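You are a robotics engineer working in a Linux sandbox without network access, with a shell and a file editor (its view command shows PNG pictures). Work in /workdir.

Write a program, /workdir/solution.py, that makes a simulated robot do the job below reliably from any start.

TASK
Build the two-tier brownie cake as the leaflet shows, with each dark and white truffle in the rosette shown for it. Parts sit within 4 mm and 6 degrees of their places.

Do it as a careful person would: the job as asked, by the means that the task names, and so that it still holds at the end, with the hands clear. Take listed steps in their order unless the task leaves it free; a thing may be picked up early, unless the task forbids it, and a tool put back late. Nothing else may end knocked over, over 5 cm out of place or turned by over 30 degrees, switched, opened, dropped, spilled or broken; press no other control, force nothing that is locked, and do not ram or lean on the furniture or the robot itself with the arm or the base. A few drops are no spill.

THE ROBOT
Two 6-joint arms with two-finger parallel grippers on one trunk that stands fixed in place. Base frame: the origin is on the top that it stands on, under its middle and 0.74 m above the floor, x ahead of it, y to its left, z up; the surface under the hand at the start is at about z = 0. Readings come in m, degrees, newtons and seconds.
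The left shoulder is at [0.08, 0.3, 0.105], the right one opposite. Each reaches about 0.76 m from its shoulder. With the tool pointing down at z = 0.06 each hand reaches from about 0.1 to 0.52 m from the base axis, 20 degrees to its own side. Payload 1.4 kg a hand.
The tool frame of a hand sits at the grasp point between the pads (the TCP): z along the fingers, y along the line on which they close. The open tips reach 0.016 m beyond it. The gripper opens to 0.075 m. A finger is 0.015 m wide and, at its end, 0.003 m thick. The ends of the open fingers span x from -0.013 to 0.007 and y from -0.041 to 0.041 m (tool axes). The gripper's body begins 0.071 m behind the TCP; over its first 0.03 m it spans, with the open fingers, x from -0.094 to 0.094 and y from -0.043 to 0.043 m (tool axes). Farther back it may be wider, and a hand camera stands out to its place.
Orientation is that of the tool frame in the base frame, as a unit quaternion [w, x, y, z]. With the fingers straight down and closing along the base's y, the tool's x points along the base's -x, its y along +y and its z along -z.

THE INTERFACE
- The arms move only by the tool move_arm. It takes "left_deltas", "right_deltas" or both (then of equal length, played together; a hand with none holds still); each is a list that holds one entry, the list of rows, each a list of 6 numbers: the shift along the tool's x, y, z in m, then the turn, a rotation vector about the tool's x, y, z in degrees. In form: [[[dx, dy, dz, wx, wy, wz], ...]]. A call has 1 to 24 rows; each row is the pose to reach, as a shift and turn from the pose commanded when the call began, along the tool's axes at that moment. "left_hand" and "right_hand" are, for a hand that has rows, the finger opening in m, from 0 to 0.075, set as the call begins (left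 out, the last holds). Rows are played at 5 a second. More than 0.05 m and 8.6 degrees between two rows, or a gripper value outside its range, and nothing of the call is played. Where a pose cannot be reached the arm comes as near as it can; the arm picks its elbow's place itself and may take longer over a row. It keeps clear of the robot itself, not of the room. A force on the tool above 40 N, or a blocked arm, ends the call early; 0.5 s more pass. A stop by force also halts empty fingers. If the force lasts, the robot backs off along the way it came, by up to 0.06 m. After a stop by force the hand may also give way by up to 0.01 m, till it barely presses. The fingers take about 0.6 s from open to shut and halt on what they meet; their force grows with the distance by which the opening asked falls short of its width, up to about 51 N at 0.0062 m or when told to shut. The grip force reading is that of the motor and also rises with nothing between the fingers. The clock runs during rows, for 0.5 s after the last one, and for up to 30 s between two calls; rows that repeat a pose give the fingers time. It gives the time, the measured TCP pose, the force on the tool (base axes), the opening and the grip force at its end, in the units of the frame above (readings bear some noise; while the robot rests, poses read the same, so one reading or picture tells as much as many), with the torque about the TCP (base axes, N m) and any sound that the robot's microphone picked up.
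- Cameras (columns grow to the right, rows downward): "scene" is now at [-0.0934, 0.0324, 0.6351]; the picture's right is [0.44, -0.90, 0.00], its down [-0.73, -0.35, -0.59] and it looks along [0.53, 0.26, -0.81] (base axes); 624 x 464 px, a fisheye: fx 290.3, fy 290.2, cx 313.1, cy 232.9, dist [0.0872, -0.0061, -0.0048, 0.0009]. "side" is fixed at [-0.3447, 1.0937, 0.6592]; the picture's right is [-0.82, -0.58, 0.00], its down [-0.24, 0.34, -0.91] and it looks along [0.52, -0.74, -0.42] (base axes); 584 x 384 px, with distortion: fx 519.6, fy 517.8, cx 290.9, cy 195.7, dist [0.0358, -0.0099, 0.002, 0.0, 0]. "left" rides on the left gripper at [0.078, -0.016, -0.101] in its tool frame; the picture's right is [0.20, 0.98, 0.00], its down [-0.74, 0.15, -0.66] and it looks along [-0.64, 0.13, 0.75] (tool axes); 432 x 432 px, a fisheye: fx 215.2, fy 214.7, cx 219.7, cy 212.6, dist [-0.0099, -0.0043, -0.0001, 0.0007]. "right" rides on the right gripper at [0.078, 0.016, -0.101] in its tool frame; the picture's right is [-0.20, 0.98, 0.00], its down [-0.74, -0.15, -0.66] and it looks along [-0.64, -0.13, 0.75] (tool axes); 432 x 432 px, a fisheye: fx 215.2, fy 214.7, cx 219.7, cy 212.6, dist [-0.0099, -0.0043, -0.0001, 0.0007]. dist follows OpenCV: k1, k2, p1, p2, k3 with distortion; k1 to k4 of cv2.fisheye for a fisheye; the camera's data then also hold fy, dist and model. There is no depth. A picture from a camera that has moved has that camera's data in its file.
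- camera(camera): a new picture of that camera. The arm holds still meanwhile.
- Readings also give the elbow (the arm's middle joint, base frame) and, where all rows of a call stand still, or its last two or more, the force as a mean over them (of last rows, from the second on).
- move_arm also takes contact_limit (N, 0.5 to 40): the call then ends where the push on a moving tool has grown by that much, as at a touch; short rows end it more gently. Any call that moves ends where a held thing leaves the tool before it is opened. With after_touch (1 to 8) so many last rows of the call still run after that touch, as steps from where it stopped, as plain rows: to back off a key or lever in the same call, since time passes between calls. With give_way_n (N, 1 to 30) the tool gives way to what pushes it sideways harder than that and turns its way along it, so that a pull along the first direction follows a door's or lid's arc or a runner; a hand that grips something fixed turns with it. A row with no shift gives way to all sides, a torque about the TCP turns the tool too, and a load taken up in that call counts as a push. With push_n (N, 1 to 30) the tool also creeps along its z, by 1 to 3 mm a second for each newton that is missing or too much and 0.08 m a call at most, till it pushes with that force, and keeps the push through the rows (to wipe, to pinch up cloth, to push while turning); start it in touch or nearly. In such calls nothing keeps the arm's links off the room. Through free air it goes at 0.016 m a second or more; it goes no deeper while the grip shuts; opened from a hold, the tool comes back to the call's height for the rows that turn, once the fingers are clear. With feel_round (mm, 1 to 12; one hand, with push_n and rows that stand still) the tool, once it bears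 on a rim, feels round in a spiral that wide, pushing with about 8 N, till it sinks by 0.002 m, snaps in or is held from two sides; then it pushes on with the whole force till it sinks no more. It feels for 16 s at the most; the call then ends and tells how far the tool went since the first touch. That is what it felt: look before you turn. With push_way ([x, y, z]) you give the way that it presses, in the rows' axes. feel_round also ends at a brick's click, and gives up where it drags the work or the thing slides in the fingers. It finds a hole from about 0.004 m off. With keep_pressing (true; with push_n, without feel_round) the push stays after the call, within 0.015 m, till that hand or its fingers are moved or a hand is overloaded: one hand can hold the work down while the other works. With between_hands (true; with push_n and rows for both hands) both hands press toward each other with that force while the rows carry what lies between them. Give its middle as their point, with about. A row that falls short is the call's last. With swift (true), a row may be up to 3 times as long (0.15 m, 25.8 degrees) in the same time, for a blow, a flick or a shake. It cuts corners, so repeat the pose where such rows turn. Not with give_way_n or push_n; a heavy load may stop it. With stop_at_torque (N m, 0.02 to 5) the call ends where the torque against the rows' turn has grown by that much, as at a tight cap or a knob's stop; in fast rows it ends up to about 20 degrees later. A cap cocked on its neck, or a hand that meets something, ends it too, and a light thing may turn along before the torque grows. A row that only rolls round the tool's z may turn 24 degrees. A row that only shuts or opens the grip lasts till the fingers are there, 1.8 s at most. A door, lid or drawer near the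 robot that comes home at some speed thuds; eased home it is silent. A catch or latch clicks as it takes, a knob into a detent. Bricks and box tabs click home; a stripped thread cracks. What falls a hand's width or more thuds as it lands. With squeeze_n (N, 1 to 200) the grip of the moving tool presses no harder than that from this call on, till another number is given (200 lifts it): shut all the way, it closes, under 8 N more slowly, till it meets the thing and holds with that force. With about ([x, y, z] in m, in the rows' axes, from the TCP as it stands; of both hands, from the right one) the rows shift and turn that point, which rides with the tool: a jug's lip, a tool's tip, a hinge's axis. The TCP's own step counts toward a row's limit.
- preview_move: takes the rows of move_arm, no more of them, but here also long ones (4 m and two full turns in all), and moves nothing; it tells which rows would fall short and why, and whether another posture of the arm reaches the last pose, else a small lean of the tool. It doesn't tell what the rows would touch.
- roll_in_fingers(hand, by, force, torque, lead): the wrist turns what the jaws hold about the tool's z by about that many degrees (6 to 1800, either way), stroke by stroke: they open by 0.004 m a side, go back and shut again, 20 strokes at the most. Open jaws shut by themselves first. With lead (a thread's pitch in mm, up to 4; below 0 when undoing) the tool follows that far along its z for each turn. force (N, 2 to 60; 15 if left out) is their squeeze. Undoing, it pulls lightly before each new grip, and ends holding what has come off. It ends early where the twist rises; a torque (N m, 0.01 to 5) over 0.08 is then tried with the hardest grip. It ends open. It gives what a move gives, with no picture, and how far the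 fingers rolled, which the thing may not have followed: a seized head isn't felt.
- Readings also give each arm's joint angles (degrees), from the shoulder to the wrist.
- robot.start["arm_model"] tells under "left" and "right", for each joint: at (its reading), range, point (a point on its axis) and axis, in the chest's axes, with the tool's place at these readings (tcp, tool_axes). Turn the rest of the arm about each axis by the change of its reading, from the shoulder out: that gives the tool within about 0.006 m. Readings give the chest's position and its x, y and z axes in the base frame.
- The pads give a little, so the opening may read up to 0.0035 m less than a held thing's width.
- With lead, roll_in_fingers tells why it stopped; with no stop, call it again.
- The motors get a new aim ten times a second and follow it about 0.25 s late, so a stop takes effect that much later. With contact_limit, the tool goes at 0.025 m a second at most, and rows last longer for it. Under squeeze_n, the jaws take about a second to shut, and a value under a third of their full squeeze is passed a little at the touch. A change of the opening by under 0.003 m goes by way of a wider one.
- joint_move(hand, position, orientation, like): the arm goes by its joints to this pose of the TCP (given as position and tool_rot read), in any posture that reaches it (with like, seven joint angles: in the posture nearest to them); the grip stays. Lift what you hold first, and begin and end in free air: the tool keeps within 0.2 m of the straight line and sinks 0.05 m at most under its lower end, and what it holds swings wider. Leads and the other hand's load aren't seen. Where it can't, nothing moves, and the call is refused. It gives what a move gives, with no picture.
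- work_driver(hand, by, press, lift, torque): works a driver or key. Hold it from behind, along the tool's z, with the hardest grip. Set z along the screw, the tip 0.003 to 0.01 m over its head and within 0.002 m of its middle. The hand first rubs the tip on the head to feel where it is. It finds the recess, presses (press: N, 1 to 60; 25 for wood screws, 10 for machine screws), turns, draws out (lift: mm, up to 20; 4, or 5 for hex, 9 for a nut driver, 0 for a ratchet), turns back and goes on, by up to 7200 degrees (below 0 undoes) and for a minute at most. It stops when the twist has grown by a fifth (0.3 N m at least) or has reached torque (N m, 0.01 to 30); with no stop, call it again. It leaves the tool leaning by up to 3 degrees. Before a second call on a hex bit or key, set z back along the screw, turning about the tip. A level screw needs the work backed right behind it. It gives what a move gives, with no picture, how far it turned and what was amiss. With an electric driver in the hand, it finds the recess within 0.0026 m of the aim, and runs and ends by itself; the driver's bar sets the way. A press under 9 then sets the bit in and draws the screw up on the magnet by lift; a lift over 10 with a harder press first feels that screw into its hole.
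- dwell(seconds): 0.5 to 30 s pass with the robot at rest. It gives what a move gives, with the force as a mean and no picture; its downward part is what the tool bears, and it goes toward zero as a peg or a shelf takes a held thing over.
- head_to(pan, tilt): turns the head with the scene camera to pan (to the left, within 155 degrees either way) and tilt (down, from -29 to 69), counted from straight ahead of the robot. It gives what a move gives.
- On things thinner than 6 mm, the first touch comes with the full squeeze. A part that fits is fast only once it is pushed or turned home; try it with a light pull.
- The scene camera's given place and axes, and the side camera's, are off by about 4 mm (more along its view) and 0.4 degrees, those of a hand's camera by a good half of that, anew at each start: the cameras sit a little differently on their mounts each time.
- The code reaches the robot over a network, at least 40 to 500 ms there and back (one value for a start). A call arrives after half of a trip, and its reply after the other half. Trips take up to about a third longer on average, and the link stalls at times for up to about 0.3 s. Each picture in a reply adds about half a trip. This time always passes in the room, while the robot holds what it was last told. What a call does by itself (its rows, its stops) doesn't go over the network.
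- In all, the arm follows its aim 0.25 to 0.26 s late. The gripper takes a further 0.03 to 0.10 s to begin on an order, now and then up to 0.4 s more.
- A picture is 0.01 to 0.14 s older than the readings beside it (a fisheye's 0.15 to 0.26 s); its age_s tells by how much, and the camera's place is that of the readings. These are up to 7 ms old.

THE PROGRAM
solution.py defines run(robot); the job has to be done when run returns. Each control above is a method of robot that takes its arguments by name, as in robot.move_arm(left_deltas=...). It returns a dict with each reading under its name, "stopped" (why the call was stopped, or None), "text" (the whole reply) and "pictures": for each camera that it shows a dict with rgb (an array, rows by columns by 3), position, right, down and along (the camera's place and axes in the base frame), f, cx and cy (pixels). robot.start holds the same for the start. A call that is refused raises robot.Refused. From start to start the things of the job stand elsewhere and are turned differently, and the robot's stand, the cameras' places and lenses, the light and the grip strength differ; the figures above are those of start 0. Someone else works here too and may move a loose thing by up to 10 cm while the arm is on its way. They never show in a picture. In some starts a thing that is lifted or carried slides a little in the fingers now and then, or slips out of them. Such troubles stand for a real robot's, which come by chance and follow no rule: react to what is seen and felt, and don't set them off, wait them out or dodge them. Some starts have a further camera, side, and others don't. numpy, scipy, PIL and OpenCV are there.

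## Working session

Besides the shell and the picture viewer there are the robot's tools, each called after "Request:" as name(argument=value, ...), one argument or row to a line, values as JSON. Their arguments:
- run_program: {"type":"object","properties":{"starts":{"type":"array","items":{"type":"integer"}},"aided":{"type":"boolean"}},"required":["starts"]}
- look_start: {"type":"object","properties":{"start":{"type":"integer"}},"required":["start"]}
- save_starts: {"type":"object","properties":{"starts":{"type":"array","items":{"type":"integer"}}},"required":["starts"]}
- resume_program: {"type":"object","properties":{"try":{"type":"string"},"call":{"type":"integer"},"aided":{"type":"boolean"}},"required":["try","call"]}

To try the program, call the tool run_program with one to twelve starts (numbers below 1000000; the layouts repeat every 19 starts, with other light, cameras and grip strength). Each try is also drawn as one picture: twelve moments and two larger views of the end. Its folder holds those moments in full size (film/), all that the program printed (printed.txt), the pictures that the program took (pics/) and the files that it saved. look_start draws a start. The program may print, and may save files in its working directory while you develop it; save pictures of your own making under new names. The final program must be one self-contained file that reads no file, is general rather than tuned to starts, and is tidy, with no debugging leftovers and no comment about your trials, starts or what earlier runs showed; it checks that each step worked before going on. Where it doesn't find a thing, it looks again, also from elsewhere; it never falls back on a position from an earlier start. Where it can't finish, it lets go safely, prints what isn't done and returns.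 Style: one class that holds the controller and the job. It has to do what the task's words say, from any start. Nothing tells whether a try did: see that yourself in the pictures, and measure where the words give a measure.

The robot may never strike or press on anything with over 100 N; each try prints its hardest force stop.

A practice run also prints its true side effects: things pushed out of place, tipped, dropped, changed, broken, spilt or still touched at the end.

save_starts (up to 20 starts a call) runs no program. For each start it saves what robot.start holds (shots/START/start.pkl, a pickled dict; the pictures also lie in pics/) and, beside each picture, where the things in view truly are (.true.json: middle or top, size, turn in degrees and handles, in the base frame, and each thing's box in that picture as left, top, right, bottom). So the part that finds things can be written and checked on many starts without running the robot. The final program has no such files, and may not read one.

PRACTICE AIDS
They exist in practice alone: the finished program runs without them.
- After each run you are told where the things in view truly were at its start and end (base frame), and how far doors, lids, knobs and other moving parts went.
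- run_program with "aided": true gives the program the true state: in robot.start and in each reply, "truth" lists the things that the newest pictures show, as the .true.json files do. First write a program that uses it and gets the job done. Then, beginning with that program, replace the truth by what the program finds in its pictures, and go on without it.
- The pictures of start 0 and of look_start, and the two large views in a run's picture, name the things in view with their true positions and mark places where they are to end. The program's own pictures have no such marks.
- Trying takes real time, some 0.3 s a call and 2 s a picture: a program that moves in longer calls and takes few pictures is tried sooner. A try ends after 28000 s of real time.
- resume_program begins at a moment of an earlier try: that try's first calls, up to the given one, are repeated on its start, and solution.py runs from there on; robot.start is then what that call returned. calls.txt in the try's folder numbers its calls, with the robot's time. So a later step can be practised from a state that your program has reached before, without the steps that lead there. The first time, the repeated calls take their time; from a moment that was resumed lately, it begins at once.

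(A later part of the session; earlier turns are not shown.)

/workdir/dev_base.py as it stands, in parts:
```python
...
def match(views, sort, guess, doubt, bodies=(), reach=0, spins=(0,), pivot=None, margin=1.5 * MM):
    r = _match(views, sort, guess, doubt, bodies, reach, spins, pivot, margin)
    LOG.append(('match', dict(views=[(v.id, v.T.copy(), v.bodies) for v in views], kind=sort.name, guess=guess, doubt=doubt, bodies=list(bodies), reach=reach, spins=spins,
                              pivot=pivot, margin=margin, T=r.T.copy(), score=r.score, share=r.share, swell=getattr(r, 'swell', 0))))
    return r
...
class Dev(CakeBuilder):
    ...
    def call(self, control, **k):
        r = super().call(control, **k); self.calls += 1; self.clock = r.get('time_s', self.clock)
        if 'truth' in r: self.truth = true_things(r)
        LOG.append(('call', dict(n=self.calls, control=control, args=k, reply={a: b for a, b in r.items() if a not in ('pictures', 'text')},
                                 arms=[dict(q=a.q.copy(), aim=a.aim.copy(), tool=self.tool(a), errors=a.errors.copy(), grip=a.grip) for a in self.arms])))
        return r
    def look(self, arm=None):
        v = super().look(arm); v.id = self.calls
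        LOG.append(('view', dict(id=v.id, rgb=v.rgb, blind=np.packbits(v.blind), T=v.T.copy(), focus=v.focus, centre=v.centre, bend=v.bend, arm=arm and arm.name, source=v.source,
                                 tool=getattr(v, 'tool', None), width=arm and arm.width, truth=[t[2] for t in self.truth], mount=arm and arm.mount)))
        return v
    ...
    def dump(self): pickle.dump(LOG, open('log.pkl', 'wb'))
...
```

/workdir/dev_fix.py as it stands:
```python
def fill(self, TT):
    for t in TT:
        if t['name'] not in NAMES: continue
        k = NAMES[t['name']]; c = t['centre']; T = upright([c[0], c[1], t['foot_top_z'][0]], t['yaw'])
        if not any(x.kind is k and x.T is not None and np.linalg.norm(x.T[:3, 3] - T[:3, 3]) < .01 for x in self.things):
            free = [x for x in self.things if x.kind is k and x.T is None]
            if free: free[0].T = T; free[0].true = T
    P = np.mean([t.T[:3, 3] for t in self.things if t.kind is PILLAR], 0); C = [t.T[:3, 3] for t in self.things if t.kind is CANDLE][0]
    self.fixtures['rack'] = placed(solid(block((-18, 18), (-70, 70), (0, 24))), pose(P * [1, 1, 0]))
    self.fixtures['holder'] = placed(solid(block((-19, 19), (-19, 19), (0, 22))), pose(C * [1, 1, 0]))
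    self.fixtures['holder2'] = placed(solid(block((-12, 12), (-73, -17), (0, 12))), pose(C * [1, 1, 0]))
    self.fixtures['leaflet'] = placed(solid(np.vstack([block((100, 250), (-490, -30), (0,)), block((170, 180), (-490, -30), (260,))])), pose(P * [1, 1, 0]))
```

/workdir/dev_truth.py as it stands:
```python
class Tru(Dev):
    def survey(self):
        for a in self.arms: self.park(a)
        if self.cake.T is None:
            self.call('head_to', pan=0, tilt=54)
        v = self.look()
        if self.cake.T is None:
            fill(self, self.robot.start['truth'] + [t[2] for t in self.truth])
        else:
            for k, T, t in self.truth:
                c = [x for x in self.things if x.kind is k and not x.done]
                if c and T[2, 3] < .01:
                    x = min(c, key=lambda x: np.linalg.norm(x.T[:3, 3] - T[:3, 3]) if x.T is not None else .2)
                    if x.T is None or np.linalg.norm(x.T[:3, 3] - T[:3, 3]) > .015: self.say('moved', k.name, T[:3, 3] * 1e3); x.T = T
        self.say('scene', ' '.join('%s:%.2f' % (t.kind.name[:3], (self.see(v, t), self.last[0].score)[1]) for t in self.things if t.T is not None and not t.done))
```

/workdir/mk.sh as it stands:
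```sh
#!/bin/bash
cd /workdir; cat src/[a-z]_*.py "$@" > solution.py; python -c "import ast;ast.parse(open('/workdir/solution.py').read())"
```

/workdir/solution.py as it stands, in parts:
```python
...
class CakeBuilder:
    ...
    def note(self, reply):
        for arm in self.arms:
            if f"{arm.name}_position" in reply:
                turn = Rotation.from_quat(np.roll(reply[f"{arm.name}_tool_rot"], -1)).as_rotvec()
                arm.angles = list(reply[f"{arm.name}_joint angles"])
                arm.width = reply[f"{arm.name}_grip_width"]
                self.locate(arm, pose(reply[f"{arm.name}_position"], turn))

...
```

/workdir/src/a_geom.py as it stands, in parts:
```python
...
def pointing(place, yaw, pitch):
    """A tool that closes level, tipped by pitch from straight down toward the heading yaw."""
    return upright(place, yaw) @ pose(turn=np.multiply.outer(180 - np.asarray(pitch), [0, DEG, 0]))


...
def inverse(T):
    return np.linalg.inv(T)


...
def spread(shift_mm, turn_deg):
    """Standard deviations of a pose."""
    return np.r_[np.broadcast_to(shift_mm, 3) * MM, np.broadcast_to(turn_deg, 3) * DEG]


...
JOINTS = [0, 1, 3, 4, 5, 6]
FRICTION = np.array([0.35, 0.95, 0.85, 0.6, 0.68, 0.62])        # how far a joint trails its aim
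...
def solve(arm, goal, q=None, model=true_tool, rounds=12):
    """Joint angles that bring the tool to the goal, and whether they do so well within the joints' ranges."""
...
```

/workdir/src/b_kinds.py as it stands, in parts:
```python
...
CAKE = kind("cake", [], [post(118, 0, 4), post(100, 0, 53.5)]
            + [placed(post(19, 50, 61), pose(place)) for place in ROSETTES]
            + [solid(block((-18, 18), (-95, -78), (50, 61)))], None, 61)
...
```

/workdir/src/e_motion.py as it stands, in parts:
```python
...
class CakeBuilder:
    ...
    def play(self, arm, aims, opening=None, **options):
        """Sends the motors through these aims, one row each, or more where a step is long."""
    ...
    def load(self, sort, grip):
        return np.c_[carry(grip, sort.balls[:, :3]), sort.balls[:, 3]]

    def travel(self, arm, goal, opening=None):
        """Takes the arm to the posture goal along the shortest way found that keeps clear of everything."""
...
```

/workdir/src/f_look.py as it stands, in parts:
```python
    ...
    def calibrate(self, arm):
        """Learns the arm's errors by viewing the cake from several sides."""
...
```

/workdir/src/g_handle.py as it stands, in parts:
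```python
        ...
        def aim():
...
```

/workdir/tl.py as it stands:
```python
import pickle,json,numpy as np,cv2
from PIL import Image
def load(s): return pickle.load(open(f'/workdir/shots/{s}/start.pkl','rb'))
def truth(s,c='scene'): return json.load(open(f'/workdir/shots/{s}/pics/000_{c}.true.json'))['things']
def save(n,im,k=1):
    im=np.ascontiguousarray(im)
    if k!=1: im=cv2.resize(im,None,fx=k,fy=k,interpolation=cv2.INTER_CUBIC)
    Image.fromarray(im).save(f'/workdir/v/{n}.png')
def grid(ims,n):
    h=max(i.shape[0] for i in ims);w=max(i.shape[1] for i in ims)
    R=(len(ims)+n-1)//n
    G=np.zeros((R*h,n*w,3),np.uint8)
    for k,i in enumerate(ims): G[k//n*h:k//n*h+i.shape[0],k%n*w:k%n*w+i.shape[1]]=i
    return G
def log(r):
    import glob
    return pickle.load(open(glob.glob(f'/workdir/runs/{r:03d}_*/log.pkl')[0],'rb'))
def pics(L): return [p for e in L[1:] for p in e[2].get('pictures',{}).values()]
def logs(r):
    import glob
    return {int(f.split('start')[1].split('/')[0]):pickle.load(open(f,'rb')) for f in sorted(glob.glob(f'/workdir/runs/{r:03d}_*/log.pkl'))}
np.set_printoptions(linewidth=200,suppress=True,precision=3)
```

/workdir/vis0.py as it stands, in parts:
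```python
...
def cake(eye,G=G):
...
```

```bash
cd /workdir; ls runs; cat e1.py e2.py e3.py x1.py; cat an4.py | head -50
```

```text
002_start0
003_start0
004_start0
005_start16
005_start3
005_start9
006_start0
007_start9
008_start9
009_start0
009_start12
009_start14
010_start0
010_start6
010_start9
def run(robot):
    x=X(robot)
    def cam(c='left'): x.call('camera',camera=c)
    c=np.array(x.T('glazed brownie cake')[0]['centre'])
    x.jm('left',[0.38,0.29,0.18],down(0,25))
    x.go('left',[0.42,c[1],0.22],down(0,40),hold=1); cam()
    for y in (0.12,0.04,-0.04,-0.12):
      for z,px,pt in ((0.29,0.58,80),(0.19,0.53,75)):
        x.go('left',[px,c[1]+y,z],down(-10,pt),hold=1); cam()
    x.go('left',[0.5,c[1],0.2],down(0,50),hold=1)
    x.go('left',[c[0]+.05,c[1],0.16],down(0),hold=1); cam()
    x.go('left',[c[0]+.1,c[1],0.11],down(0,10),hold=1); cam()
    x.go('left',[c[0],c[1],0.10],down(0),hold=1); cam()
    x.go('left',[0.35,0.3,0.16],down(0,10),hold=1); 
    x.go('left',[0.37,0.395,0.10],down(0,10),hold=1); cam()
    x.go('left',[0.45,0.415,0.14],down(0,30),hold=1); cam()
    x.go('right',[0.41,-0.22,0.11],down(0,10),hold=1); cam('right')
    x.go('right',[0.33,-0.22,0.07],down(0,0),hold=1); cam('right')
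    x.dump()
class Y(X):
    def __init__(s,robot):
        super().__init__(robot)
        s.K={h:Kin(robot.start['arm_model'][h],np.array([0,0,0.105])) for h in('left','right')}; s.qc={}
    def q(s,h): return np.array(s.last[h+'_joint angles'])[s.K[h].k]
    def init(s,h):
        q=s.q(h); q[1]-=8; q[3]-=12; s.jm(h,*s.K[h].fk(q)); s.qc[h]=q
    def jgo(s,h,q,hold=1,rate=5,tag='',**k):
        K=s.K[h]; q0=s.qc[h]; n=int(max(1,np.ceil(np.abs(q-q0).max()/rate)))
        while True:
            P=[K.fk(q0+(q-q0)*i/n) for i in range(n+1)]
            if all(np.linalg.norm(a[0]-b[0])<0.045 and np.degrees(np.linalg.norm(cv2.Rodrigues(a[1].T@b[1])[0]))<8.3 for a,b in zip(P,P[1:])): break
            n+=1
        P=P[1:]+P[-1:]*hold
        for i in range(0,len(P),24):
            p0,R0=s.cmd[h]
            rows=[[float(v) for v in np.r_[R0.T@(p-p0),Rot.from_matrix(R0.T@R).as_rotvec(degrees=True)]] for p,R in P[i:i+24]]
            s.cmd[h]=P[i:i+24][-1]; r=s.call('move_arm',tag,**{h+'_deltas':[rows]},**k)
        s.qc[h]=q.copy(); s.log[-1][1]['qc']=q.copy(); s.log[-1][1]['h']=h
        return r
    def cam(s,c,tag=''): return s.call('camera',tag,camera=c)
    def pq(s,h,p,yaw,pitch):
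        K=s.K[h]; b=K.pt[0]; az=np.degrees(np.arctan2(p[1]-b[1],p[0]-b[0]))
        q0=K.at.copy(); q0[0]=az*K.ax[0][2]; q0[5]=0
        q,e=K.ik(np.array(p,float),down(yaw,pitch),q0)
        return q if e<1e-3 and (q>K.rng[:,0]+3).all() and (q<K.rng[:,1]-3).all() else None
def run(robot):
    x=Y(robot)
    for a in('left','right'): x.init(a)
    x.call('head_to',pan=0,tilt=50)
    for h in('left','right'):
        for w in(0.075,0.05,0.025,0.0):
            x.jgo(h,x.qc[h],hold=4,**{h+'_hand':w}); x.cam(h,'open')
        x.jgo(h,x.qc[h],hold=4,**{h+'_hand':0.04})
    x.jgo('right',x.pq('right',[0.31,-0.06,0.27],50,65),hold=2)
    for yaw in(-40,50,-85):
        x.jgo('left',x.pq('left',[0.36,0.1,0.125],yaw,0),hold=2); x.cam('right','hand'); x.cam('scene','hand')
    x.jgo('left',x.pq('left',[0.38,0.25,0.2],0,20),hold=2)
    x.jgo('right',x.pq('right',[0.33,-0.2,0.2],20,30),hold=2,right_hand=0.075)
    for p,yaw,pt in(([.35,-.25,.10],20,30),([.35,-.25,.065],20,50),([.41,-.40,.12],-10,40),([.36,-.44,.075],-20,55),([.38,-.44,.10],-60,20),([.39,-.43,.10],60,20)):
        q=x.pq('right',p,yaw,pt)
        if q is not None: x.jgo('right',q,hold=2); x.cam('right','parts')
    x.jgo('right',x.pq('right',[0.33,-0.3,0.2],20,30),hold=2)
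    x.jgo('left',x.qc['left'],left_hand=0.075)
    for p,yaw,pt in(([.42,.22,.14],-10,30),([.41,.22,.09],-10,50),([.25,.2,.15],-30,20),([.15,.14,.10],-70,25),([.145,.13,.085],-70,50)):
        q=x.pq('left',p,yaw,pt)
        if q is not None: x.jgo('left',q,hold=2); x.cam('left','parts')
    x.dump()
class Exp(Tru):
    def job(self):
        self.survey()
        for arm in self.arms:
            self.calibrate(arm); self.say(arm.name, arm.errors[:6], arm.errors[[6,7,8,12,13,14]] * 1e3, 'cake', self.cake.T[:2, 3] * 1e3, heading(self.cake.T[:3, 0]))
            self.say('sd', np.sqrt(np.diag(self.doubt))[18 * (arm.side < 0):][[0,1,2,3,4,5,6,7,8,12,13,14]] * ([1] * 6 + [1e3] * 6))
        done = set()
        for t in sorted(self.things, key=lambda t: t.T[1, 3]):
            if t.kind is CAKE or t.kind.name in done: continue
            done.add(t.kind.name)
            arm = self.arms[int(t.T[1, 3] < 0)]
            for turn, pitch in ((-45, 10), (45, 10), (0, 50)):
                s = self.viewpoints(arm, t.T[:3, 3] + UP * t.kind.height / 2, (.04, .06, .08, .11, .15))
                if not len(s.q): continue
                self.go(arm, s.q[(np.abs(s.turns - turn) / 2 + np.abs(s.pitches - pitch) + s.distances * 300).argmin()])
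                v = self.look(arm); m = match([v], t.kind, t.T, spread([6, 6, 1], [.3, .3, 2]), self.bodies(t) + list(self.fixtures.values()), reach=12)
                self.say(t.kind.name, gap(m.T, t.T)[:3] * 1e3, 'score %.2f share %.2f' % (m.score, m.share))
        for a in self.arms: self.park(a)
from an3 import *
# linear model: twist of camera = sum of basis twists
def basis(f,q):
    K=f['K']; p,R,J,P=K.fk(q,True); A=J[3:].T; t=p+R@f['mt']; B={}
    def rot(a,c): return np.r_[np.cross(a,t-c),a]*np.pi/180
    def tr(a): return np.r_[a,0,0,0]*1e-3
    jt=np.array([rot(A[j],P[j]) for j in range(6)]); I=np.eye(3)
    for j in range(6): B[f'off{j}']=[jt[j]]
    B['shiftxy']=[tr(a) for a in I[:2]]; B['shiftz']=[tr(I[2])]; B['tilt']=[rot(a,P[0]) for a in I[:2]]
    B['mt']=[tr(a) for a in R.T]; B['mr']=[rot(a,t) for a in R.T]; B['toolr']=[rot(a,p) for a in R.T[:2]]
    B['flex12']=[jt[j]*f['g'][j] for j in(1,2)]; B['flex34']=[jt[j]*f['g'][j] for j in(3,4)]
    B['play']=[jt[j]*f['dir'][j] for j in range(6)]
    B['gain']=[jt[j]*np.radians(q[j]-K.at[j]) for j in range(6)]
    for m in(2,4,9): B[f'sin{m}']=[jt[j]*g(m*np.radians(q[j])) for j in range(6) for g in(np.sin,np.cos)]
    B['len']=[tr(unit(P[2]-P[1])),tr(unit(P[3]-P[2])),tr(unit(P[4]-P[3]))]
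    B['axis']=[rot(a,P[j]) for j in(1,2,3,4,5) for a in (unit(np.cross(A[j],A[j-1] if j not in(2,3) else P[j]-P[j-1])),)]+[rot(unit(P[j]-P[j-1]),P[j]) for j in(2,3)]+[rot(np.cross(A[j],unit(P[j]-P[j-1])),P[j]) for j in(2,3)]
    B['cake']=[tr(I[0]),tr(I[1]),rot(I[2],f['c'])]
    GB=[np.r_[(t-f['c']-[0,0,.053])*-.01,0,0,0],tr(-I[2])]+[jt[j]*f['dir'][j] for j in range(6)]+[jt[j]*f['g'][j] for j in(1,2,3,4)]
    return B,GB,t,f['mR']@R.T
X=run([5]*6+[30]*3+[4]*3+[e,.5,.5,2,2,e]+[.5]*6+[3]*2+[20]*3,'all')
for f in F:
    o=X[keys.index((f['s'],f['h']))][:6]; B,GB,t,Rc=basis(f,f['q2']+o); Rk=f['Rk']; T=np.kron(np.eye(2),Rk.T)
    y=np.r_[f['t1']-Rk.T@(t-f['c']),cv2.Rodrigues(f['R1'].T@Rc@Rk)[0].ravel()]
    f['B']={k:T@np.array(v).T for k,v in B.items()}; f['GB']=T@np.array(GB).T; f['y']=y+sum(f['B'][f'off{j}'][:,0]*o[j] for j in range(6))
names=list(F[0]['B']); sz=[F[0]['B'][k].shape[1] for k in names]; N=sum(sz); ng=F[0]['GB'].shape[1]
def ev(sig,n0=(1e-4,3e-4,.6),out=False):
    s=np.r_[np.tile(np.repeat([sig[k] for k in names],sz),len(keys)),np.ones(ng)*2]; n=len(s); A=np.eye(n);b=np.zeros(n);yy=0;ld=0; Js=[]
    for f in F:
        C=f['Ci']*n0[2]**2+np.diag([n0[0]]*3+[n0[1]]*3)**2; L=np.linalg.cholesky(np.linalg.inv(C)).T*f.get('w',1); ld+=np.log(np.diag(L)).sum()
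        k=keys.index((f['s'],f['h'])); idx=np.r_[k*N+np.arange(N),n-ng+np.arange(ng)]; J=L@f['J']*s[idx]; y=L@f['y']; A[np.ix_(idx,idx)]+=J.T@J; b[idx]+=J.T@y; yy+=y@y; Js.append((idx,J,y))
    x=np.linalg.solve(A,b)
    if out: return x*s,[y-J@x[i] for i,J,y in Js],[f['y']-f['J']@(x*s)[i] for f,(i,_,_) in zip(F,Js)]
    return ld-.5*(yy-b@x)-.5*np.linalg.slogdet(A)[1]
for f in F: f['J']=np.hstack([f['B'][k] for k in names]+[f['GB']]); f['Ci']=np.linalg.inv(f['i']['H'])
sig={k:.3 for k in names}; sig.update({f'off{j}':2 for j in range(6)},shiftxy=10,shiftz=5,mt=2,sin2=.05,sin4=.03,sin9=.03,play=.05); n0=[1e-4,3e-4,.6]
for rep in range(3):
    _,R,_=ev(sig,n0,True)
    for f,r in zip(F,R): f['w']=min(1,(18/(r@r/f.get('w',1)**2))**.5)
    for k in names:
        sig[k]=max([sig[k]*m for m in(.3,.6,1,1.6,3)],key=lambda v:ev(dict(sig,**{k:v}),n0))
    for j in range(3):
        n0[j]=max([n0[j]*m for m in(.5,.75,1,1.3,2)],key=lambda v:ev(sig,n0[:j]+[v]+n0[j+1:]))
print({k:round(v,3) for k,v in sig.items()},n0,ev(sig,n0))
x,R,res=ev(sig,n0,True); print('global',x[-ng:]); Xs=x[:-ng].reshape(len(keys),N); i=0
for k,n in zip(names,sz):
    if sig[k]>.15: print(k,np.round(Xs[:,i:i+n],1).tolist())
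    i+=n
res=np.array(res); tip=np.array([r[:3]+np.cross(r[3:],[0,0,.053]-f['t1']) for f,r in zip(F,res)]); print(res[:,:3].std(0)*1e3,np.degrees(res[:,3:].std(0)),tip.std(0)*1e3)
```

```bash
cd /workdir; cat e3.py | tail -12; ls runs/006_start0; cat > t9.py <<'E'
import tl,numpy as np,cv2
from kin import *
L=tl.log(6); print(len(L)); print(L[5][0],L[5][1].keys())
E
python t9.py; cat base.py | head -30
```

```text
        x.jgo('left',x.pq('left',[0.36,0.1,0.125],yaw,0),hold=2); x.cam('right','hand'); x.cam('scene','hand')
    x.jgo('left',x.pq('left',[0.38,0.25,0.2],0,20),hold=2)
    x.jgo('right',x.pq('right',[0.33,-0.2,0.2],20,30),hold=2,right_hand=0.075)
    for p,yaw,pt in(([.35,-.25,.10],20,30),([.35,-.25,.065],20,50),([.41,-.40,.12],-10,40),([.36,-.44,.075],-20,55),([.38,-.44,.10],-60,20),([.39,-.43,.10],60,20)):
        q=x.pq('right',p,yaw,pt)
        if q is not None: x.jgo('right',q,hold=2); x.cam('right','parts')
    x.jgo('right',x.pq('right',[0.33,-0.3,0.2],20,30),hold=2)
    x.jgo('left',x.qc['left'],left_hand=0.075)
    for p,yaw,pt in(([.42,.22,.14],-10,30),([.41,.22,.09],-10,50),([.25,.2,.15],-30,20),([.15,.14,.10],-70,25),([.145,.13,.085],-70,50)):
        q=x.pq('left',p,yaw,pt)
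        if q is not None: x.jgo('left',q,hold=2); x.cam('left','parts')
    x.dump()
calls.txt
film
film.png
log.pkl
pics
printed.txt
solution.py
80
dwell dict_keys(['seconds', 'tag'])
import pickle, time
import numpy as np, cv2
from scipy.spatial.transform import Rotation as Rot
def qR(q): return Rot.from_quat([q[1],q[2],q[3],q[0]]).as_matrix()
def Rq(R):
    x,y,z,w=Rot.from_matrix(R).as_quat(); return [float(w),float(x),float(y),float(z)]
def rz(d): return Rot.from_euler('z',d,degrees=True).as_matrix()
def ry(d): return Rot.from_euler('y',d,degrees=True).as_matrix()
def rx(d): return Rot.from_euler('x',d,degrees=True).as_matrix()
DOWN=np.diag([-1.,1,-1])
def down(yaw,pitch=0): return rz(yaw)@ry(-pitch)@DOWN
class X:
    def __init__(s,robot):
        s.r=robot; s.last=dict(robot.start); s.log=[('start',{},robot.start,None)]
        s.cmd={h:(np.array(s.last[h+'_position']),qR(s.last[h+'_tool_rot'])) for h in('left','right')}
    def call(s,name,tag='',**k):
        t=time.time()
        try: r=getattr(s.r,name)(**k)
        except s.r.Refused as e:
            print('REFUSED',name,e); return None
        s.last.update(r); s.log.append((name,dict(k,tag=tag),r,{h:(c[0].copy(),c[1].copy()) for h,c in s.cmd.items()}))
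        if r.get('stopped'): print('STOP',r['stopped'])
        return r
    def pose(s,h): return np.array(s.last[h+'_position']),qR(s.last[h+'_tool_rot'])
    def jm(s,h,p,R,tag=''):
        old=s.cmd[h]; s.cmd[h]=(np.array(p,float),R)
        r=s.call('joint_move',tag,hand=h,position=[float(v) for v in p],orientation=Rq(R))
        if r is None: s.cmd[h]=old
        return r
    def go(s,h,p,R=None,step=0.03,hold=0,tag='',**k):
```

```bash
cd /workdir; sed -n '/def run/,$p' runs/006_start0/solution.py | head -30; cat > t9.py <<'E'
import tl,numpy as np,cv2
from dv import *
L=tl.log(6); b=CakeBuilder(Record(start=L[0][2])); 
for e in L[1:]:
    if 'qc' in e[1]:
        h=e[1]['h']; a=b.arms[h=='right']; a.synced=False; b.note(e[2]); m=a.q+a.slack
        print(e[1]['tag'],' '.join('%7.2f'%x for x in m),' lead',' '.join('%5.2f'%x for x in e[1]['qc']-m))
E
python t9.py | head -90
```

```text
def run(robot):
    x=Y(robot); rng=np.random.default_rng(1); h='left'; K=x.K[h]
    for a in('left','right'): x.init(a)
    def rows(Q,tag):
        p0,R0=x.cmd[h]; P=[K.fk(q) for q in Q]
        r=[[float(v) for v in np.r_[R0.T@(p-p0),Rot.from_matrix(R0.T@R).as_rotvec(degrees=True)]] for p,R in P]
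        x.cmd[h]=P[-1]; x.qc[h]=Q[-1].copy(); x.call('move_arm',tag,left_deltas=[r])
    def show(t,q): print(t,'e',(x.q(h)-q).round(1),'mm',((x.pose(h)[0]-K.fk(q)[0])*1e3).round(1))
    q=x.pq(h,[0.3,0.15,0.14],-30,20); x.jgo(h,q); show('arrive',q)
    for i in range(2): x.call('dwell',seconds=3); show('dwell',q)
    for i in range(3): rows([q]*10,''); show('still rows',q)
    D=np.array([.35,.95,.85,.6,.68,.62])
    for rep in range(5):
        x.jgo(h,q+rng.uniform(-6,6,6),hold=0); x.jgo(h,q,hold=0)
        A=[1.5,1.3,1.15,1.0,.85,.7,.55,.4]
        rows([q+D*a*(-1)**i for i,a in enumerate(A) for k in range(2)]+[q],''); show('dither2',q)
    for rep in range(5):
        x.jgo(h,q+rng.uniform(-6,6,6),hold=0); x.jgo(h,q,hold=0)
        rows([q+D*a*(-1)**i for i,a in enumerate(np.linspace(2.2,.3,16))]+[q],''); show('dither1',q)
    for rep in range(6):
        t=q+rng.uniform(-3,3,6); s=np.sign(t-x.q(h)); q0=x.q(h)
        rows([q0+(t-q0)*a+s*D*.9 for a in(.25,.5,.75,.9,1,1)],''); show('ff',t)
        for k in range(3):
            e=t-K.ik(*x.pose(h),x.q(h))[0]*0-x.q(h); u=x.qc[h].copy()
            for j in range(6):
                if abs(e[j])>.07: u[j]=u[j]+e[j] if np.sign(e[j])==s[j] else t[j]+np.sign(e[j])*D[j]*.8; s[j]=np.sign(e[j])
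            rows([u,u],''); show('   fb',t)
    x.jgo(h,q); p0,R0=K.fk(q); s=None
    qs=[K.ik(p0-[0,0,z],R0,q)[0] for z in np.arange(0,.041,.002)]; s=np.sign(qs[1]-qs[0])
    rows([q-s*2*D]*2+[q+s*D*a for a in(-1,0,.5,1,1)],''); show('pre',q)
   31.73   -6.26  107.07   60.07   89.90    1.28  lead  0.39 -0.19  0.07 -0.74  0.82  0.71
   31.86   -1.95  104.23   63.40   88.97    1.25  lead  0.40  0.91 -1.37  1.31 -0.51 -0.18
   31.78   -5.54  106.10   60.63   89.69    1.28  lead  0.34 -0.91  1.03 -1.30  1.03  0.71
   35.66   -6.53  107.17   54.68   92.81    1.86  lead  0.39 -1.01  0.56 -1.02  0.95  0.60
   32.63   -6.27  107.01   58.36   91.89    1.72  lead -0.51 -0.18  0.13  0.97 -1.17  0.27
   30.44   -4.15  106.64   59.10   87.61    1.72  lead -0.37  1.16 -1.87 -0.33 -1.29 -0.88
   31.68   -5.93  106.47   59.22   89.44    1.65  lead  0.43 -0.52  0.67  0.10  1.28  0.34
   28.62   -8.24  109.06   57.89   90.69    6.45  lead -0.06 -1.06  1.08 -1.20 -0.15  1.32
   31.75   -7.30  108.39   58.50   90.66    2.68  lead  0.37  0.85 -1.25  0.83  0.06 -0.69
   37.48   -4.38  106.88   57.95   87.68    6.45  lead  0.18  0.62  0.75 -1.30 -1.03  1.18
   32.78   -5.00  106.79   58.72   90.07    3.48  lead -0.66 -1.45  0.35  0.61  0.65 -1.49
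   32.21   -9.99  107.47   61.76   91.28    5.66  lead  0.10 -1.07  1.15  0.89  0.79  1.34
   32.23   -7.21  107.74   60.08   91.33    2.97  lead -0.11  0.76 -0.60 -0.75 -0.61 -0.98
   26.97   -6.51  107.19   55.50   91.62    5.30  lead -0.38  0.40 -0.54 -1.42  0.80  0.93
   32.06   -6.64  107.21   57.91   91.16    3.20  lead  0.06  0.19 -0.07  1.42 -0.44 -1.20
   33.11   -7.84  109.85   59.07   91.14    4.03  lead  0.12 -1.49  1.37  0.38 -0.29  1.00
   31.91   -6.74  107.68   59.15   91.12    2.55  lead  0.20  0.29 -0.54  0.18 -0.40 -0.55
   27.95   -3.07  108.44   61.84   87.95    4.36  lead -0.06  0.45  0.90  0.93 -0.93  1.26
   31.68   -5.39  107.48   60.63   89.81    2.76  lead  0.44 -1.06 -0.34 -1.30  0.91 -0.77
   28.41  -10.76  110.54   62.82   94.03    1.95  lead  0.00 -0.71  0.86  0.84  1.21 -0.29
   31.95   -7.18  108.52   60.12   91.53    1.74  lead  0.17  0.73 -1.39 -0.79 -0.81  0.25
   32.48   -7.19  106.60   58.79   90.06    1.66  lead -0.37  0.74  0.54  0.54  0.66  0.34
```

```bash
cd /workdir; cat > x3.py <<'E'
class Exp(Tru):
    def job(self):
        self.survey(); arm = self.arms[0]
        q, _ = solve(arm, pointing([.30, .12, .15], -30, 12)); self.travel(arm, q)
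        R = []
        def rec(tag): R.append((tag, arm.aim.copy(), (arm.q + arm.slack).copy()))
        s = np.array([1, 1, 1, -1, 1, 1.])
        self.play(arm, [arm.aim + s * 2.5]); rec('pre')
        for i in range(24): self.play(arm, [arm.aim + s * .07]); rec('up')
        self.play(arm, [arm.aim - s * 2 * FRICTION * .7]); rec('rev')
        for i in range(30): self.play(arm, [arm.aim - s * .07]); rec('down')
        for i in range(12): self.play(arm, [arm.aim - s * .25]); rec('down25')
        for amp in (0.8, 1.1, 1.4, 1.7):
            for sg in (1, 1, -1, -1):
                m = arm.q + arm.slack
                self.play(arm, [m]); rec('ease'); self.play(arm, [m + sg * s * FRICTION * amp, m]); rec('pulse%.1f' % (amp * sg))
        m = arm.q + arm.slack
        self.play(arm, [m + s * FRICTION + s * .5]); rec('taut')
        for k in range(3):
            self.call('dwell', seconds=2); rec('dwell')
        pickle.dump(R, open('ramp.pkl', 'wb'))
E
./mk.sh dev_base.py dev_fix.py dev_truth.py x3.py
```

```text
(no output)
```

Request:
run_program(
  starts=[0,3],
  aided=true,
)

```text
start 0: the program ran to its end; ended at 142 s after 114 calls; force stops 0; side effects: none; picture: runs/011_start0/film.png
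truly, at the start (base frame, m): glazed brownie cake middle [0.278, 0.141, 0.031], turned -98.0 degrees; cake pillar middle [0.46, 0.46, 0.052], turned -90.0 degrees; cake pillar middle [0.46, 0.415, 0.052], turned -90.0 degrees; cake pillar middle [0.46, 0.37, 0.052], turned -90.0 degrees; tier plate middle [0.352, 0.395, 0.031], turned -60.0 degrees; brownie layer middle [0.222, 0.36, 0.01], turned -162.0 degrees; coffee sponge layer middle [0.491, -0.322, 0.01], turned -63.0 degrees; iced top layer middle [0.316, -0.224, 0.013], turned -119.0 degrees; pink candle middle [0.385, -0.195, 0.039], turned -90.0 degrees; chocolate plaque middle [0.385, -0.244, 0.022], turned -90.0 degrees; dark truffle middle [0.323, -0.133, 0.011], turned 53.0 degrees; white truffle middle [0.438, -0.174, 0.011], turned 134.0 degrees; dark truffle middle [0.397, -0.024, 0.011], turned -97.0 degrees; white truffle middle [0.533, -0.089, 0.011], turned -69.0 degrees; dark truffle middle [0.255, -0.026, 0.011], turned -95.0 degrees; white truffle middle [0.108, -0.089, 0.011], turned 138.0 degrees
truly, at the end (base frame, m): glazed brownie cake middle [0.278, 0.141, 0.031], turned -98.0 degrees; cake pillar middle [0.46, 0.46, 0.052], turned -90.0 degrees; cake pillar middle [0.46, 0.415, 0.052], turned -90.0 degrees; cake pillar middle [0.46, 0.37, 0.052], turned -90.0 degrees; tier plate middle [0.332, 0.334, 0.031], turned -61.0 degrees; brownie layer middle [0.222, 0.36, 0.01], turned -162.0 degrees; coffee sponge layer middle [0.491, -0.322, 0.01], turned -63.0 degrees; iced top layer middle [0.316, -0.224, 0.013], turned -119.0 degrees; pink candle middle [0.385, -0.195, 0.039], turned -90.0 degrees; chocolate plaque middle [0.385, -0.244, 0.022], turned -90.0 degrees; dark truffle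 middle [0.323, -0.133, 0.011], turned 53.0 degrees; white truffle middle [0.438, -0.174, 0.011], turned 134.0 degrees; dark truffle middle [0.397, -0.024, 0.011], turned -97.0 degrees; white truffle middle [0.533, -0.089, 0.011], turned -69.0 degrees; dark truffle middle [0.255, -0.026, 0.011], turned -95.0 degrees; white truffle middle [0.108, -0.089, 0.011], turned 138.0 degrees
[8 20s] scene cak:0.98 pil:0.00 pil:0.00 pil:0.70 whi:0.62 dar:1.00 whi:0.67 dar:1.00 whi:0.53 dar:1.00 pla:1.00 tie:0.27 bro:0.96 cof:1.00 ice:0.85 can:1.00
[114 142s] cpu 1

start 3: the program ran to its end; ended at 115 s after 114 calls; force stops 0; side effects: none; picture: runs/011_start3/film.png
truly, at the start (base frame, m): glazed brownie cake middle [0.343, 0.054, 0.031], turned -90.0 degrees; cake pillar middle [0.46, 0.36, 0.052], turned -90.0 degrees; cake pillar middle [0.46, 0.315, 0.052], turned -90.0 degrees; cake pillar middle [0.46, 0.27, 0.052], turned -90.0 degrees; tier plate middle [0.243, 0.294, 0.031], turned -145.0 degrees; brownie layer middle [0.627, 0.328, 0.01], turned 7.0 degrees; coffee sponge layer middle [0.553, -0.314, 0.01], turned -5.0 degrees; iced top layer middle [0.443, -0.149, 0.013], turned 117.0 degrees; pink candle middle [0.385, -0.295, 0.039], turned -90.0 degrees; chocolate plaque middle [0.385, -0.344, 0.022], turned -90.0 degrees; dark truffle middle [0.507, 0.066, 0.011], turned -177.0 degrees; white truffle middle [0.176, -0.249, 0.011], turned 91.0 degrees; dark truffle middle [0.298, -0.341, 0.011], turned -20.0 degrees; white truffle middle [0.432, -0.247, 0.011], turned 96.0 degrees; dark truffle middle [0.255, -0.38, 0.011], turned 0.0 degrees; white truffle middle [0.189, -0.127, 0.011], turned -83.0 degrees
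truly, at the end (base frame, m): glazed brownie cake middle [0.343, 0.054, 0.031], turned -90.0 degrees; cake pillar middle [0.46, 0.36, 0.052], turned -90.0 degrees; cake pillar middle [0.46, 0.315, 0.052], turned -90.0 degrees; cake pillar middle [0.46, 0.27, 0.052], turned -90.0 degrees; tier plate middle [0.243, 0.294, 0.031], turned -145.0 degrees; brownie layer middle [0.627, 0.328, 0.01], turned 7.0 degrees; coffee sponge layer middle [0.553, -0.314, 0.01], turned -5.0 degrees; iced top layer middle [0.443, -0.149, 0.013], turned 117.0 degrees; pink candle middle [0.385, -0.295, 0.039], turned -90.0 degrees; chocolate plaque middle [0.385, -0.344, 0.022], turned -90.0 degrees; dark truffle middle [0.507, 0.066, 0.011], turned -177.0 degrees; white truffle middle [0.176, -0.249, 0.011], turned 91.0 degrees; dark truffle middle [0.298, -0.341, 0.011], turned -20.0 degrees; white truffle middle [0.432, -0.247, 0.011], turned 96.0 degrees; dark truffle middle [0.255, -0.38, 0.011], turned 0.0 degrees; white truffle middle [0.189, -0.127, 0.011], turned -83.0 degrees
[8 18s] scene cak:0.98 pil:0.66 pil:0.70 pil:0.70 whi:0.80 dar:1.00 whi:0.85 dar:1.00 whi:0.73 dar:0.00 pla:1.00 tie:0.98 bro:1.00 cof:0.98 ice:0.90 can:1.00
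[114 115s] cpu 1
```

```bash
cd /workdir; cat > t9.py <<'E'
import pickle,numpy as np
R=pickle.load(open('runs/011_start0/ramp.pkl','rb')); last=R[0][2]
for t,a,m in R:
    print('%9s'%t,'dq',' '.join('%5.2f'%x for x in m-last),' lead',' '.join('%5.2f'%x for x in a-m)); last=m
E
python t9.py
```

```text
      pre dq  0.00  0.00  0.00  0.00  0.00  0.00  lead  0.24  1.18  0.11 -0.75  1.11  1.10
       up dq  0.05  0.08  0.05 -0.39  0.56  0.58  lead  0.26  1.17  0.13 -0.42  0.62  0.59
       up dq -0.02  0.07 -0.04 -0.08 -0.11 -0.01  lead  0.35  1.17  0.24 -0.41  0.80  0.67
       up dq -0.01  0.02  0.01 -0.02 -0.00 -0.01  lead  0.43  1.22  0.30 -0.46  0.87  0.75
       up dq  0.18  0.04  0.09 -0.12  0.03  0.18  lead  0.31  1.25  0.28 -0.41  0.90  0.64
       up dq  0.14  0.43 -0.03  0.02  0.35  0.16  lead  0.24  0.89  0.38 -0.50  0.63  0.55
       up dq  0.01 -0.02  0.04 -0.02  0.00  0.01  lead  0.30  0.98  0.41 -0.54  0.70  0.61
       up dq  0.00 -0.00  0.02 -0.02  0.00  0.00  lead  0.37  1.05  0.45 -0.59  0.77  0.68
       up dq  0.08 -0.01  0.03 -0.02  0.01  0.08  lead  0.36  1.13  0.49 -0.64  0.82  0.68
       up dq  0.04  0.13 -0.06  0.04 -0.04  0.05  lead  0.39  1.06  0.62 -0.75  0.93  0.70
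       up dq  0.01 -0.02  0.02 -0.00  0.00  0.01  lead  0.45  1.15  0.68 -0.82  1.00  0.76
       up dq  0.41  0.30  0.19 -0.22  0.59  0.37  lead  0.11  0.92  0.55 -0.66  0.48  0.46
       up dq  0.05  0.09 -0.12  0.04  0.02  0.16  lead  0.14  0.90  0.75 -0.78  0.53  0.37
       up dq  0.00 -0.00  0.05 -0.05  0.00  0.00  lead  0.21  0.98  0.77 -0.80  0.60  0.44
       up dq  0.04  0.12  0.07 -0.29  0.06  0.03  lead  0.23  0.93  0.77 -0.58  0.62  0.48
       up dq  0.07  0.04  0.26 -0.28  0.01  0.07  lead  0.24  0.96  0.58 -0.37  0.68  0.49
       up dq  0.03 -0.00  0.05 -0.15  0.05  0.02  lead  0.28  1.04  0.60 -0.29  0.69  0.53
       up dq  0.23  0.37 -0.05  0.06  0.25  0.22  lead  0.12  0.74  0.72 -0.42  0.51  0.38
       up dq -0.03  0.00  0.02 -0.02 -0.00 -0.02  lead  0.22  0.81  0.77 -0.46  0.59  0.48
       up dq  0.01 -0.02  0.04 -0.02  0.00  0.01  lead  0.27  0.90  0.80 -0.51  0.66  0.54
       up dq  0.12  0.05 -0.02  0.08 -0.03  0.13  lead  0.22  0.91  0.89 -0.66  0.75  0.48
       up dq  0.02 -0.12  0.46 -0.19  0.06  0.03  lead  0.27  1.11  0.49 -0.54  0.77  0.52
       up dq  0.00  0.06 -0.03 -0.04  0.00  0.00  lead  0.33  1.11  0.59 -0.58  0.84  0.59
       up dq  0.02  0.04  0.13 -0.17  0.00  0.02  lead  0.39  1.14  0.53 -0.47  0.90  0.64
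       up dq  0.12  0.57  0.01 -0.01  0.13  0.14  lead  0.34  0.64  0.59 -0.53  0.84  0.57
      rev dq -0.10 -0.08 -0.02  0.10 -0.01  0.05  lead -0.06 -0.61 -0.58  0.20 -0.10 -0.34
     down dq  0.03  0.11 -0.15  0.19  0.06  0.03  lead -0.15 -0.79 -0.51  0.08 -0.23 -0.44
     down dq -0.04 -0.13  0.07 -0.10 -0.06 -0.04  lead -0.18 -0.73 -0.65  0.26 -0.24 -0.47
     down dq  0.01  0.01 -0.02  0.00  0.00  0.01  lead -0.27 -0.82 -0.70  0.32 -0.31 -0.55
     down dq -0.04  0.02 -0.09  0.07 -0.01 -0.04  lead -0.30 -0.91 -0.69  0.32 -0.38 -0.58
     down dq -0.07  0.00 -0.03  0.02 -0.01 -0.07  lead -0.29 -0.98 -0.73  0.38 -0.43 -0.58
     down dq -0.04 -0.13  0.12 -0.15 -0.06 -0.04  lead -0.33 -0.92 -0.92  0.60 -0.44 -0.61
     down dq  0.00  0.02 -0.41  0.18  0.10 -0.02  lead -0.40 -1.01 -0.58  0.48 -0.61 -0.66
     down dq -0.07  0.02 -0.14  0.21 -0.06 -0.06  lead -0.40 -1.10 -0.52  0.34 -0.62 -0.67
     down dq  0.00  0.03 -0.13  0.10  0.00  0.00  lead -0.47 -1.20 -0.46  0.31 -0.69 -0.75
     down dq -0.27 -0.06  0.03 -0.05 -0.41 -0.35  lead -0.28 -1.22 -0.56  0.43 -0.35 -0.47
     down dq  0.03 -0.01 -0.03  0.04  0.01 -0.00  lead -0.38 -1.28 -0.60  0.47 -0.43 -0.54
     down dq -0.17 -0.20  0.02 -0.03 -0.19 -0.16  lead -0.28 -1.15 -0.68  0.57 -0.31 -0.44
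     down dq -0.01  0.04 -0.09  0.35  0.11 -0.01  lead -0.33 -1.26 -0.67  0.29 -0.49 -0.51
     down dq -0.07 -0.04  0.00  0.03 -0.01 -0.07  lead -0.34 -1.29 -0.74  0.33 -0.55 -0.51
     down dq -0.15 -0.29  0.05 -0.08 -0.13 -0.15  lead -0.26 -1.07 -0.86  0.48 -0.49 -0.43
     down dq -0.05  0.00 -0.03  0.02 -0.01 -0.05  lead -0.28 -1.15 -0.91  0.53 -0.55 -0.46
     down dq -0.09  0.02 -0.05  0.02 -0.01 -0.09  lead -0.27 -1.24 -0.93  0.58 -0.61 -0.44
     down dq -0.03 -0.02 -0.27  0.29 -0.00 -0.03  lead -0.31 -1.29 -0.73  0.36 -0.67 -0.48
     down dq -0.04 -0.01 -0.13  0.13 -0.01 -0.04  lead -0.34 -1.35 -0.67  0.30 -0.74 -0.51
     down dq -0.05 -0.23  0.06 -0.09 -0.02 -0.06  lead -0.36 -1.19 -0.80  0.46 -0.79 -0.52
     down dq  0.00  0.00 -0.05  0.05  0.00  0.00  lead -0.43 -1.26 -0.82  0.48 -0.86 -0.59
     down dq -0.00 -0.02 -0.27  0.29 -0.00 -0.00  lead -0.50 -1.31 -0.62  0.26 -0.93 -0.66
     down dq -0.26 -0.03 -0.07  0.14 -0.46 -0.33  lead -0.30 -1.35 -0.62  0.19 -0.54 -0.40
     down dq -0.18 -0.03 -0.06  0.03 -0.13 -0.17  lead -0.19 -1.39 -0.63  0.23 -0.47 -0.29
     down dq -0.01  0.02 -0.04  0.02 -0.00 -0.01  lead -0.25 -1.48 -0.66  0.28 -0.54 -0.35
     down dq -0.00 -0.12  0.02 -0.01  0.05 -0.01  lead -0.32 -1.43 -0.76  0.36 -0.66 -0.41
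     down dq -0.01 -0.10  0.07  0.03 -0.01 -0.12  lead -0.38 -1.39 -0.90  0.40 -0.72 -0.36
     down dq -0.16 -0.02 -0.44  0.29 -0.07 -0.05  lead -0.29 -1.45 -0.53  0.17 -0.71 -0.38
     down dq -0.03 -0.17 -0.01 -0.03 -0.18 -0.17  lead -0.33 -1.34 -0.59  0.27 -0.60 -0.29
     down dq -0.11 -0.19 -0.05 -0.00 -0.02  0.03  lead -0.29 -1.22 -0.61  0.34 -0.65 -0.39
   down25 dq -0.24 -0.08  0.05 -0.03 -0.15 -0.23  lead -0.30 -1.39 -0.91  0.62 -0.75 -0.41
   down25 dq -0.40 -0.42 -0.10  0.05 -0.51 -0.39  lead -0.16 -1.22 -1.06  0.82 -0.50 -0.27
   down25 dq -0.03 -0.10 -0.18  0.13 -0.08 -0.14  lead -0.37 -1.37 -1.12  0.94 -0.67 -0.38
   down25 dq -0.26 -0.08 -0.47  0.50 -0.15 -0.24  lead -0.36 -1.53 -0.90  0.69 -0.77 -0.38
   down25 dq -0.25 -0.53 -0.14  0.31 -0.28 -0.23  lead -0.36 -1.26 -1.02  0.63 -0.74 -0.40
   down25 dq -0.21 -0.01 -0.40  0.36 -0.15 -0.20  lead -0.40 -1.49 -0.87  0.53 -0.84 -0.45
   down25 dq -0.53 -0.68  0.10 -0.03 -0.63 -0.62  lead -0.12 -1.06 -1.22  0.81 -0.46 -0.08
   down25 dq -0.02  0.06 -0.58  0.33 -0.17 -0.00  lead -0.35 -1.37 -0.89  0.72 -0.54 -0.32
   down25 dq -0.36 -0.21 -0.29  0.25 -0.34 -0.22  lead -0.23 -1.41 -0.85  0.72 -0.45 -0.36
   down25 dq -0.12 -0.13 -0.54  0.52 -0.09 -0.12  lead -0.36 -1.53 -0.57  0.45 -0.61 -0.49
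   down25 dq -0.33 -0.04 -0.51  0.32 -0.35 -0.29  lead -0.28 -1.74 -0.30  0.38 -0.51 -0.45
   down25 dq -0.25 -0.75 -0.12  0.24 -0.07 -0.28  lead -0.28 -1.24 -0.43  0.39 -0.69 -0.42
     ease dq -0.07 -0.03  0.11 -0.12 -0.12 -0.06  lead  0.07  0.03 -0.11  0.12  0.12  0.06
 pulse0.8 dq  0.03 -0.00  0.01  0.00  0.01  0.03  lead  0.04  0.04 -0.11  0.12  0.12  0.03
     ease dq -0.05  0.01  0.02 -0.02 -0.01 -0.05  lead  0.05 -0.01 -0.02  0.02  0.01  0.05
 pulse0.8 dq  0.03 -0.00 -0.02  0.02  0.01  0.03  lead  0.03 -0.00  0.01  0.00  0.01  0.03
     ease dq  0.00  0.00  0.00  0.00  0.00  0.00  lead  0.00  0.00  0.00  0.00  0.00  0.00
pulse-0.8 dq  0.03 -0.01  0.03 -0.02  0.01  0.03  lead -0.03  0.01 -0.03  0.02 -0.01 -0.03
     ease dq -0.02 -0.01  0.01 -0.00 -0.00 -0.01  lead  0.02  0.01 -0.01  0.00  0.00  0.01
pulse-0.8 dq -0.15  0.07 -0.06  0.02  0.07 -0.16  lead  0.16 -0.06  0.05 -0.02 -0.07  0.17
     ease dq -0.01  0.13 -0.14  0.16  0.08  0.09  lead  0.01 -0.13  0.14 -0.16 -0.08 -0.09
 pulse1.1 dq -0.02 -0.01  0.01 -0.00 -0.00 -0.01  lead  0.03 -0.11  0.13 -0.16 -0.07 -0.08
     ease dq  0.00 -0.00  0.03 -0.02  0.00  0.00  lead -0.00  0.00 -0.03  0.02 -0.00 -0.00
 pulse1.1 dq  0.01 -0.12  0.36 -0.13 -0.05 -0.09  lead -0.01  0.13 -0.39  0.15  0.05  0.09
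     ease dq -0.00  0.00 -0.03  0.02 -0.00 -0.00  lead  0.00 -0.00  0.03 -0.02  0.00  0.00
pulse-1.1 dq -0.04 -0.01  0.04 -0.02 -0.01 -0.04  lead  0.04  0.01 -0.01  0.00  0.01  0.04
     ease dq -0.03  0.00 -0.01 -0.00 -0.01 -0.03  lead  0.03 -0.00  0.01  0.00  0.01  0.03
pulse-1.1 dq  0.03 -0.00  0.01  0.00  0.01  0.03  lead  0.00  0.00  0.00  0.00  0.00  0.00
     ease dq  0.00  0.00  0.00  0.00  0.00  0.00  lead  0.00  0.00  0.00  0.00  0.00  0.00
 pulse1.4 dq  0.17  0.05  0.42 -0.21  0.05  0.05  lead -0.17 -0.05 -0.42  0.21 -0.05 -0.05
     ease dq  0.10  0.00 -0.00  0.00  0.01 -0.01  lead -0.10 -0.00  0.00 -0.00 -0.01  0.01
 pulse1.4 dq -0.02  0.11  0.04 -0.04 -0.04 -0.01  lead -0.08 -0.11 -0.04  0.04  0.03  0.02
     ease dq  0.01 -0.02  0.02 -0.00  0.00  0.01  lead -0.01  0.02 -0.02  0.00 -0.00 -0.01
pulse-1.4 dq -0.11 -0.01 -0.01  0.02 -0.02 -0.11  lead  0.10  0.03 -0.01 -0.02  0.02  0.09
     ease dq  0.00 -0.00  0.03 -0.02  0.00  0.00  lead -0.00  0.00 -0.03  0.02 -0.00 -0.00
pulse-1.4 dq  0.05 -0.02  0.00 -0.02 -0.10  0.06  lead -0.05  0.03 -0.03  0.04  0.10 -0.06
     ease dq  0.00  0.00  0.00  0.00  0.00  0.00  lead  0.00  0.00  0.00  0.00  0.00  0.00
 pulse1.7 dq  0.02  0.08  0.67 -0.14  0.02  0.02  lead -0.02 -0.08 -0.67  0.14 -0.02 -0.02
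     ease dq -0.02 -0.01  0.01 -0.00 -0.00 -0.01  lead  0.02  0.01 -0.01  0.00  0.00  0.01
 pulse1.7 dq  0.00  0.27  0.43 -0.33 -0.01  0.04  lead  0.01 -0.26 -0.44  0.33  0.01 -0.02
     ease dq  0.01 -0.02  0.02 -0.00  0.00  0.01  lead -0.01  0.02 -0.02  0.00 -0.00 -0.01
pulse-1.7 dq  0.01 -0.19 -0.06  0.04  0.08  0.00  lead -0.03  0.21  0.04 -0.04 -0.09 -0.02
     ease dq -0.04 -0.00  0.03 -0.03  0.00  0.08  lead  0.04  0.00 -0.03  0.03 -0.00 -0.08
pulse-1.7 dq -0.20 -0.24  0.16 -0.11 -0.23 -0.32  lead  0.24  0.24 -0.18  0.14  0.23  0.24
     taut dq  0.35  0.41  1.11 -0.59  0.21  0.26  lead  0.50  1.04  0.24 -0.51  0.97  0.86
    dwell dq  0.10  0.02  0.16 -0.16  0.38  0.06  lead  0.40  1.03  0.08 -0.35  0.59  0.80
    dwell dq -0.00  0.06 -0.02  0.07 -0.04  0.00  lead  0.40  0.97  0.10 -0.42  0.63  0.80
    dwell dq  0.03 -0.01  0.08 -0.07  0.01  0.03  lead  0.37  0.98  0.02 -0.35  0.63  0.77
```

```bash
cd /workdir; cat > x3.py <<'E'
class Exp(Tru):
    def job(self):
        self.survey(); arm = self.arms[0]; self.calibrate(arm)
        q, _ = solve(arm, pointing(self.cake.T[:3, 3] + [.0, -.01, .13], -30, 12)); self.travel(arm, q)
        R = []
        def rec(tag):
            m0 = (arm.q + arm.slack).copy(); v = self.look(arm); f = match([v], CAKE, self.cake.T, spread([5, 5, 5], [2, 2, 3]), reach=8)
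            R.append((tag, arm.aim.copy(), m0, (arm.q + arm.slack).copy(), np.array(arm.angles)[JOINTS], self.cake.T @ inverse(f.T) @ v.T, f.score))
        s = np.array([1, 1, 1, -1, 1, 1.])
        self.play(arm, [arm.aim - s * 1.5]); self.play(arm, [arm.aim + s * 3.5]); rec('pre')
        for i in range(4): self.play(arm, [arm.aim + s * .2]); rec('up')
        for sg in (-1, 1):
            self.play(arm, [arm.aim + sg * s * FRICTION]); rec('ease')
            self.play(arm, [arm.aim + sg * s * FRICTION * .6]); rec('rev')
            for i in range(9): self.play(arm, [arm.aim + sg * s * .17]); rec('go%d' % sg)
        pickle.dump((R, arm.errors, arm.mount), open('ramp.pkl', 'wb'))
E
./mk.sh dev_base.py dev_fix.py dev_truth.py x3.py
```

```text
(no output)
```

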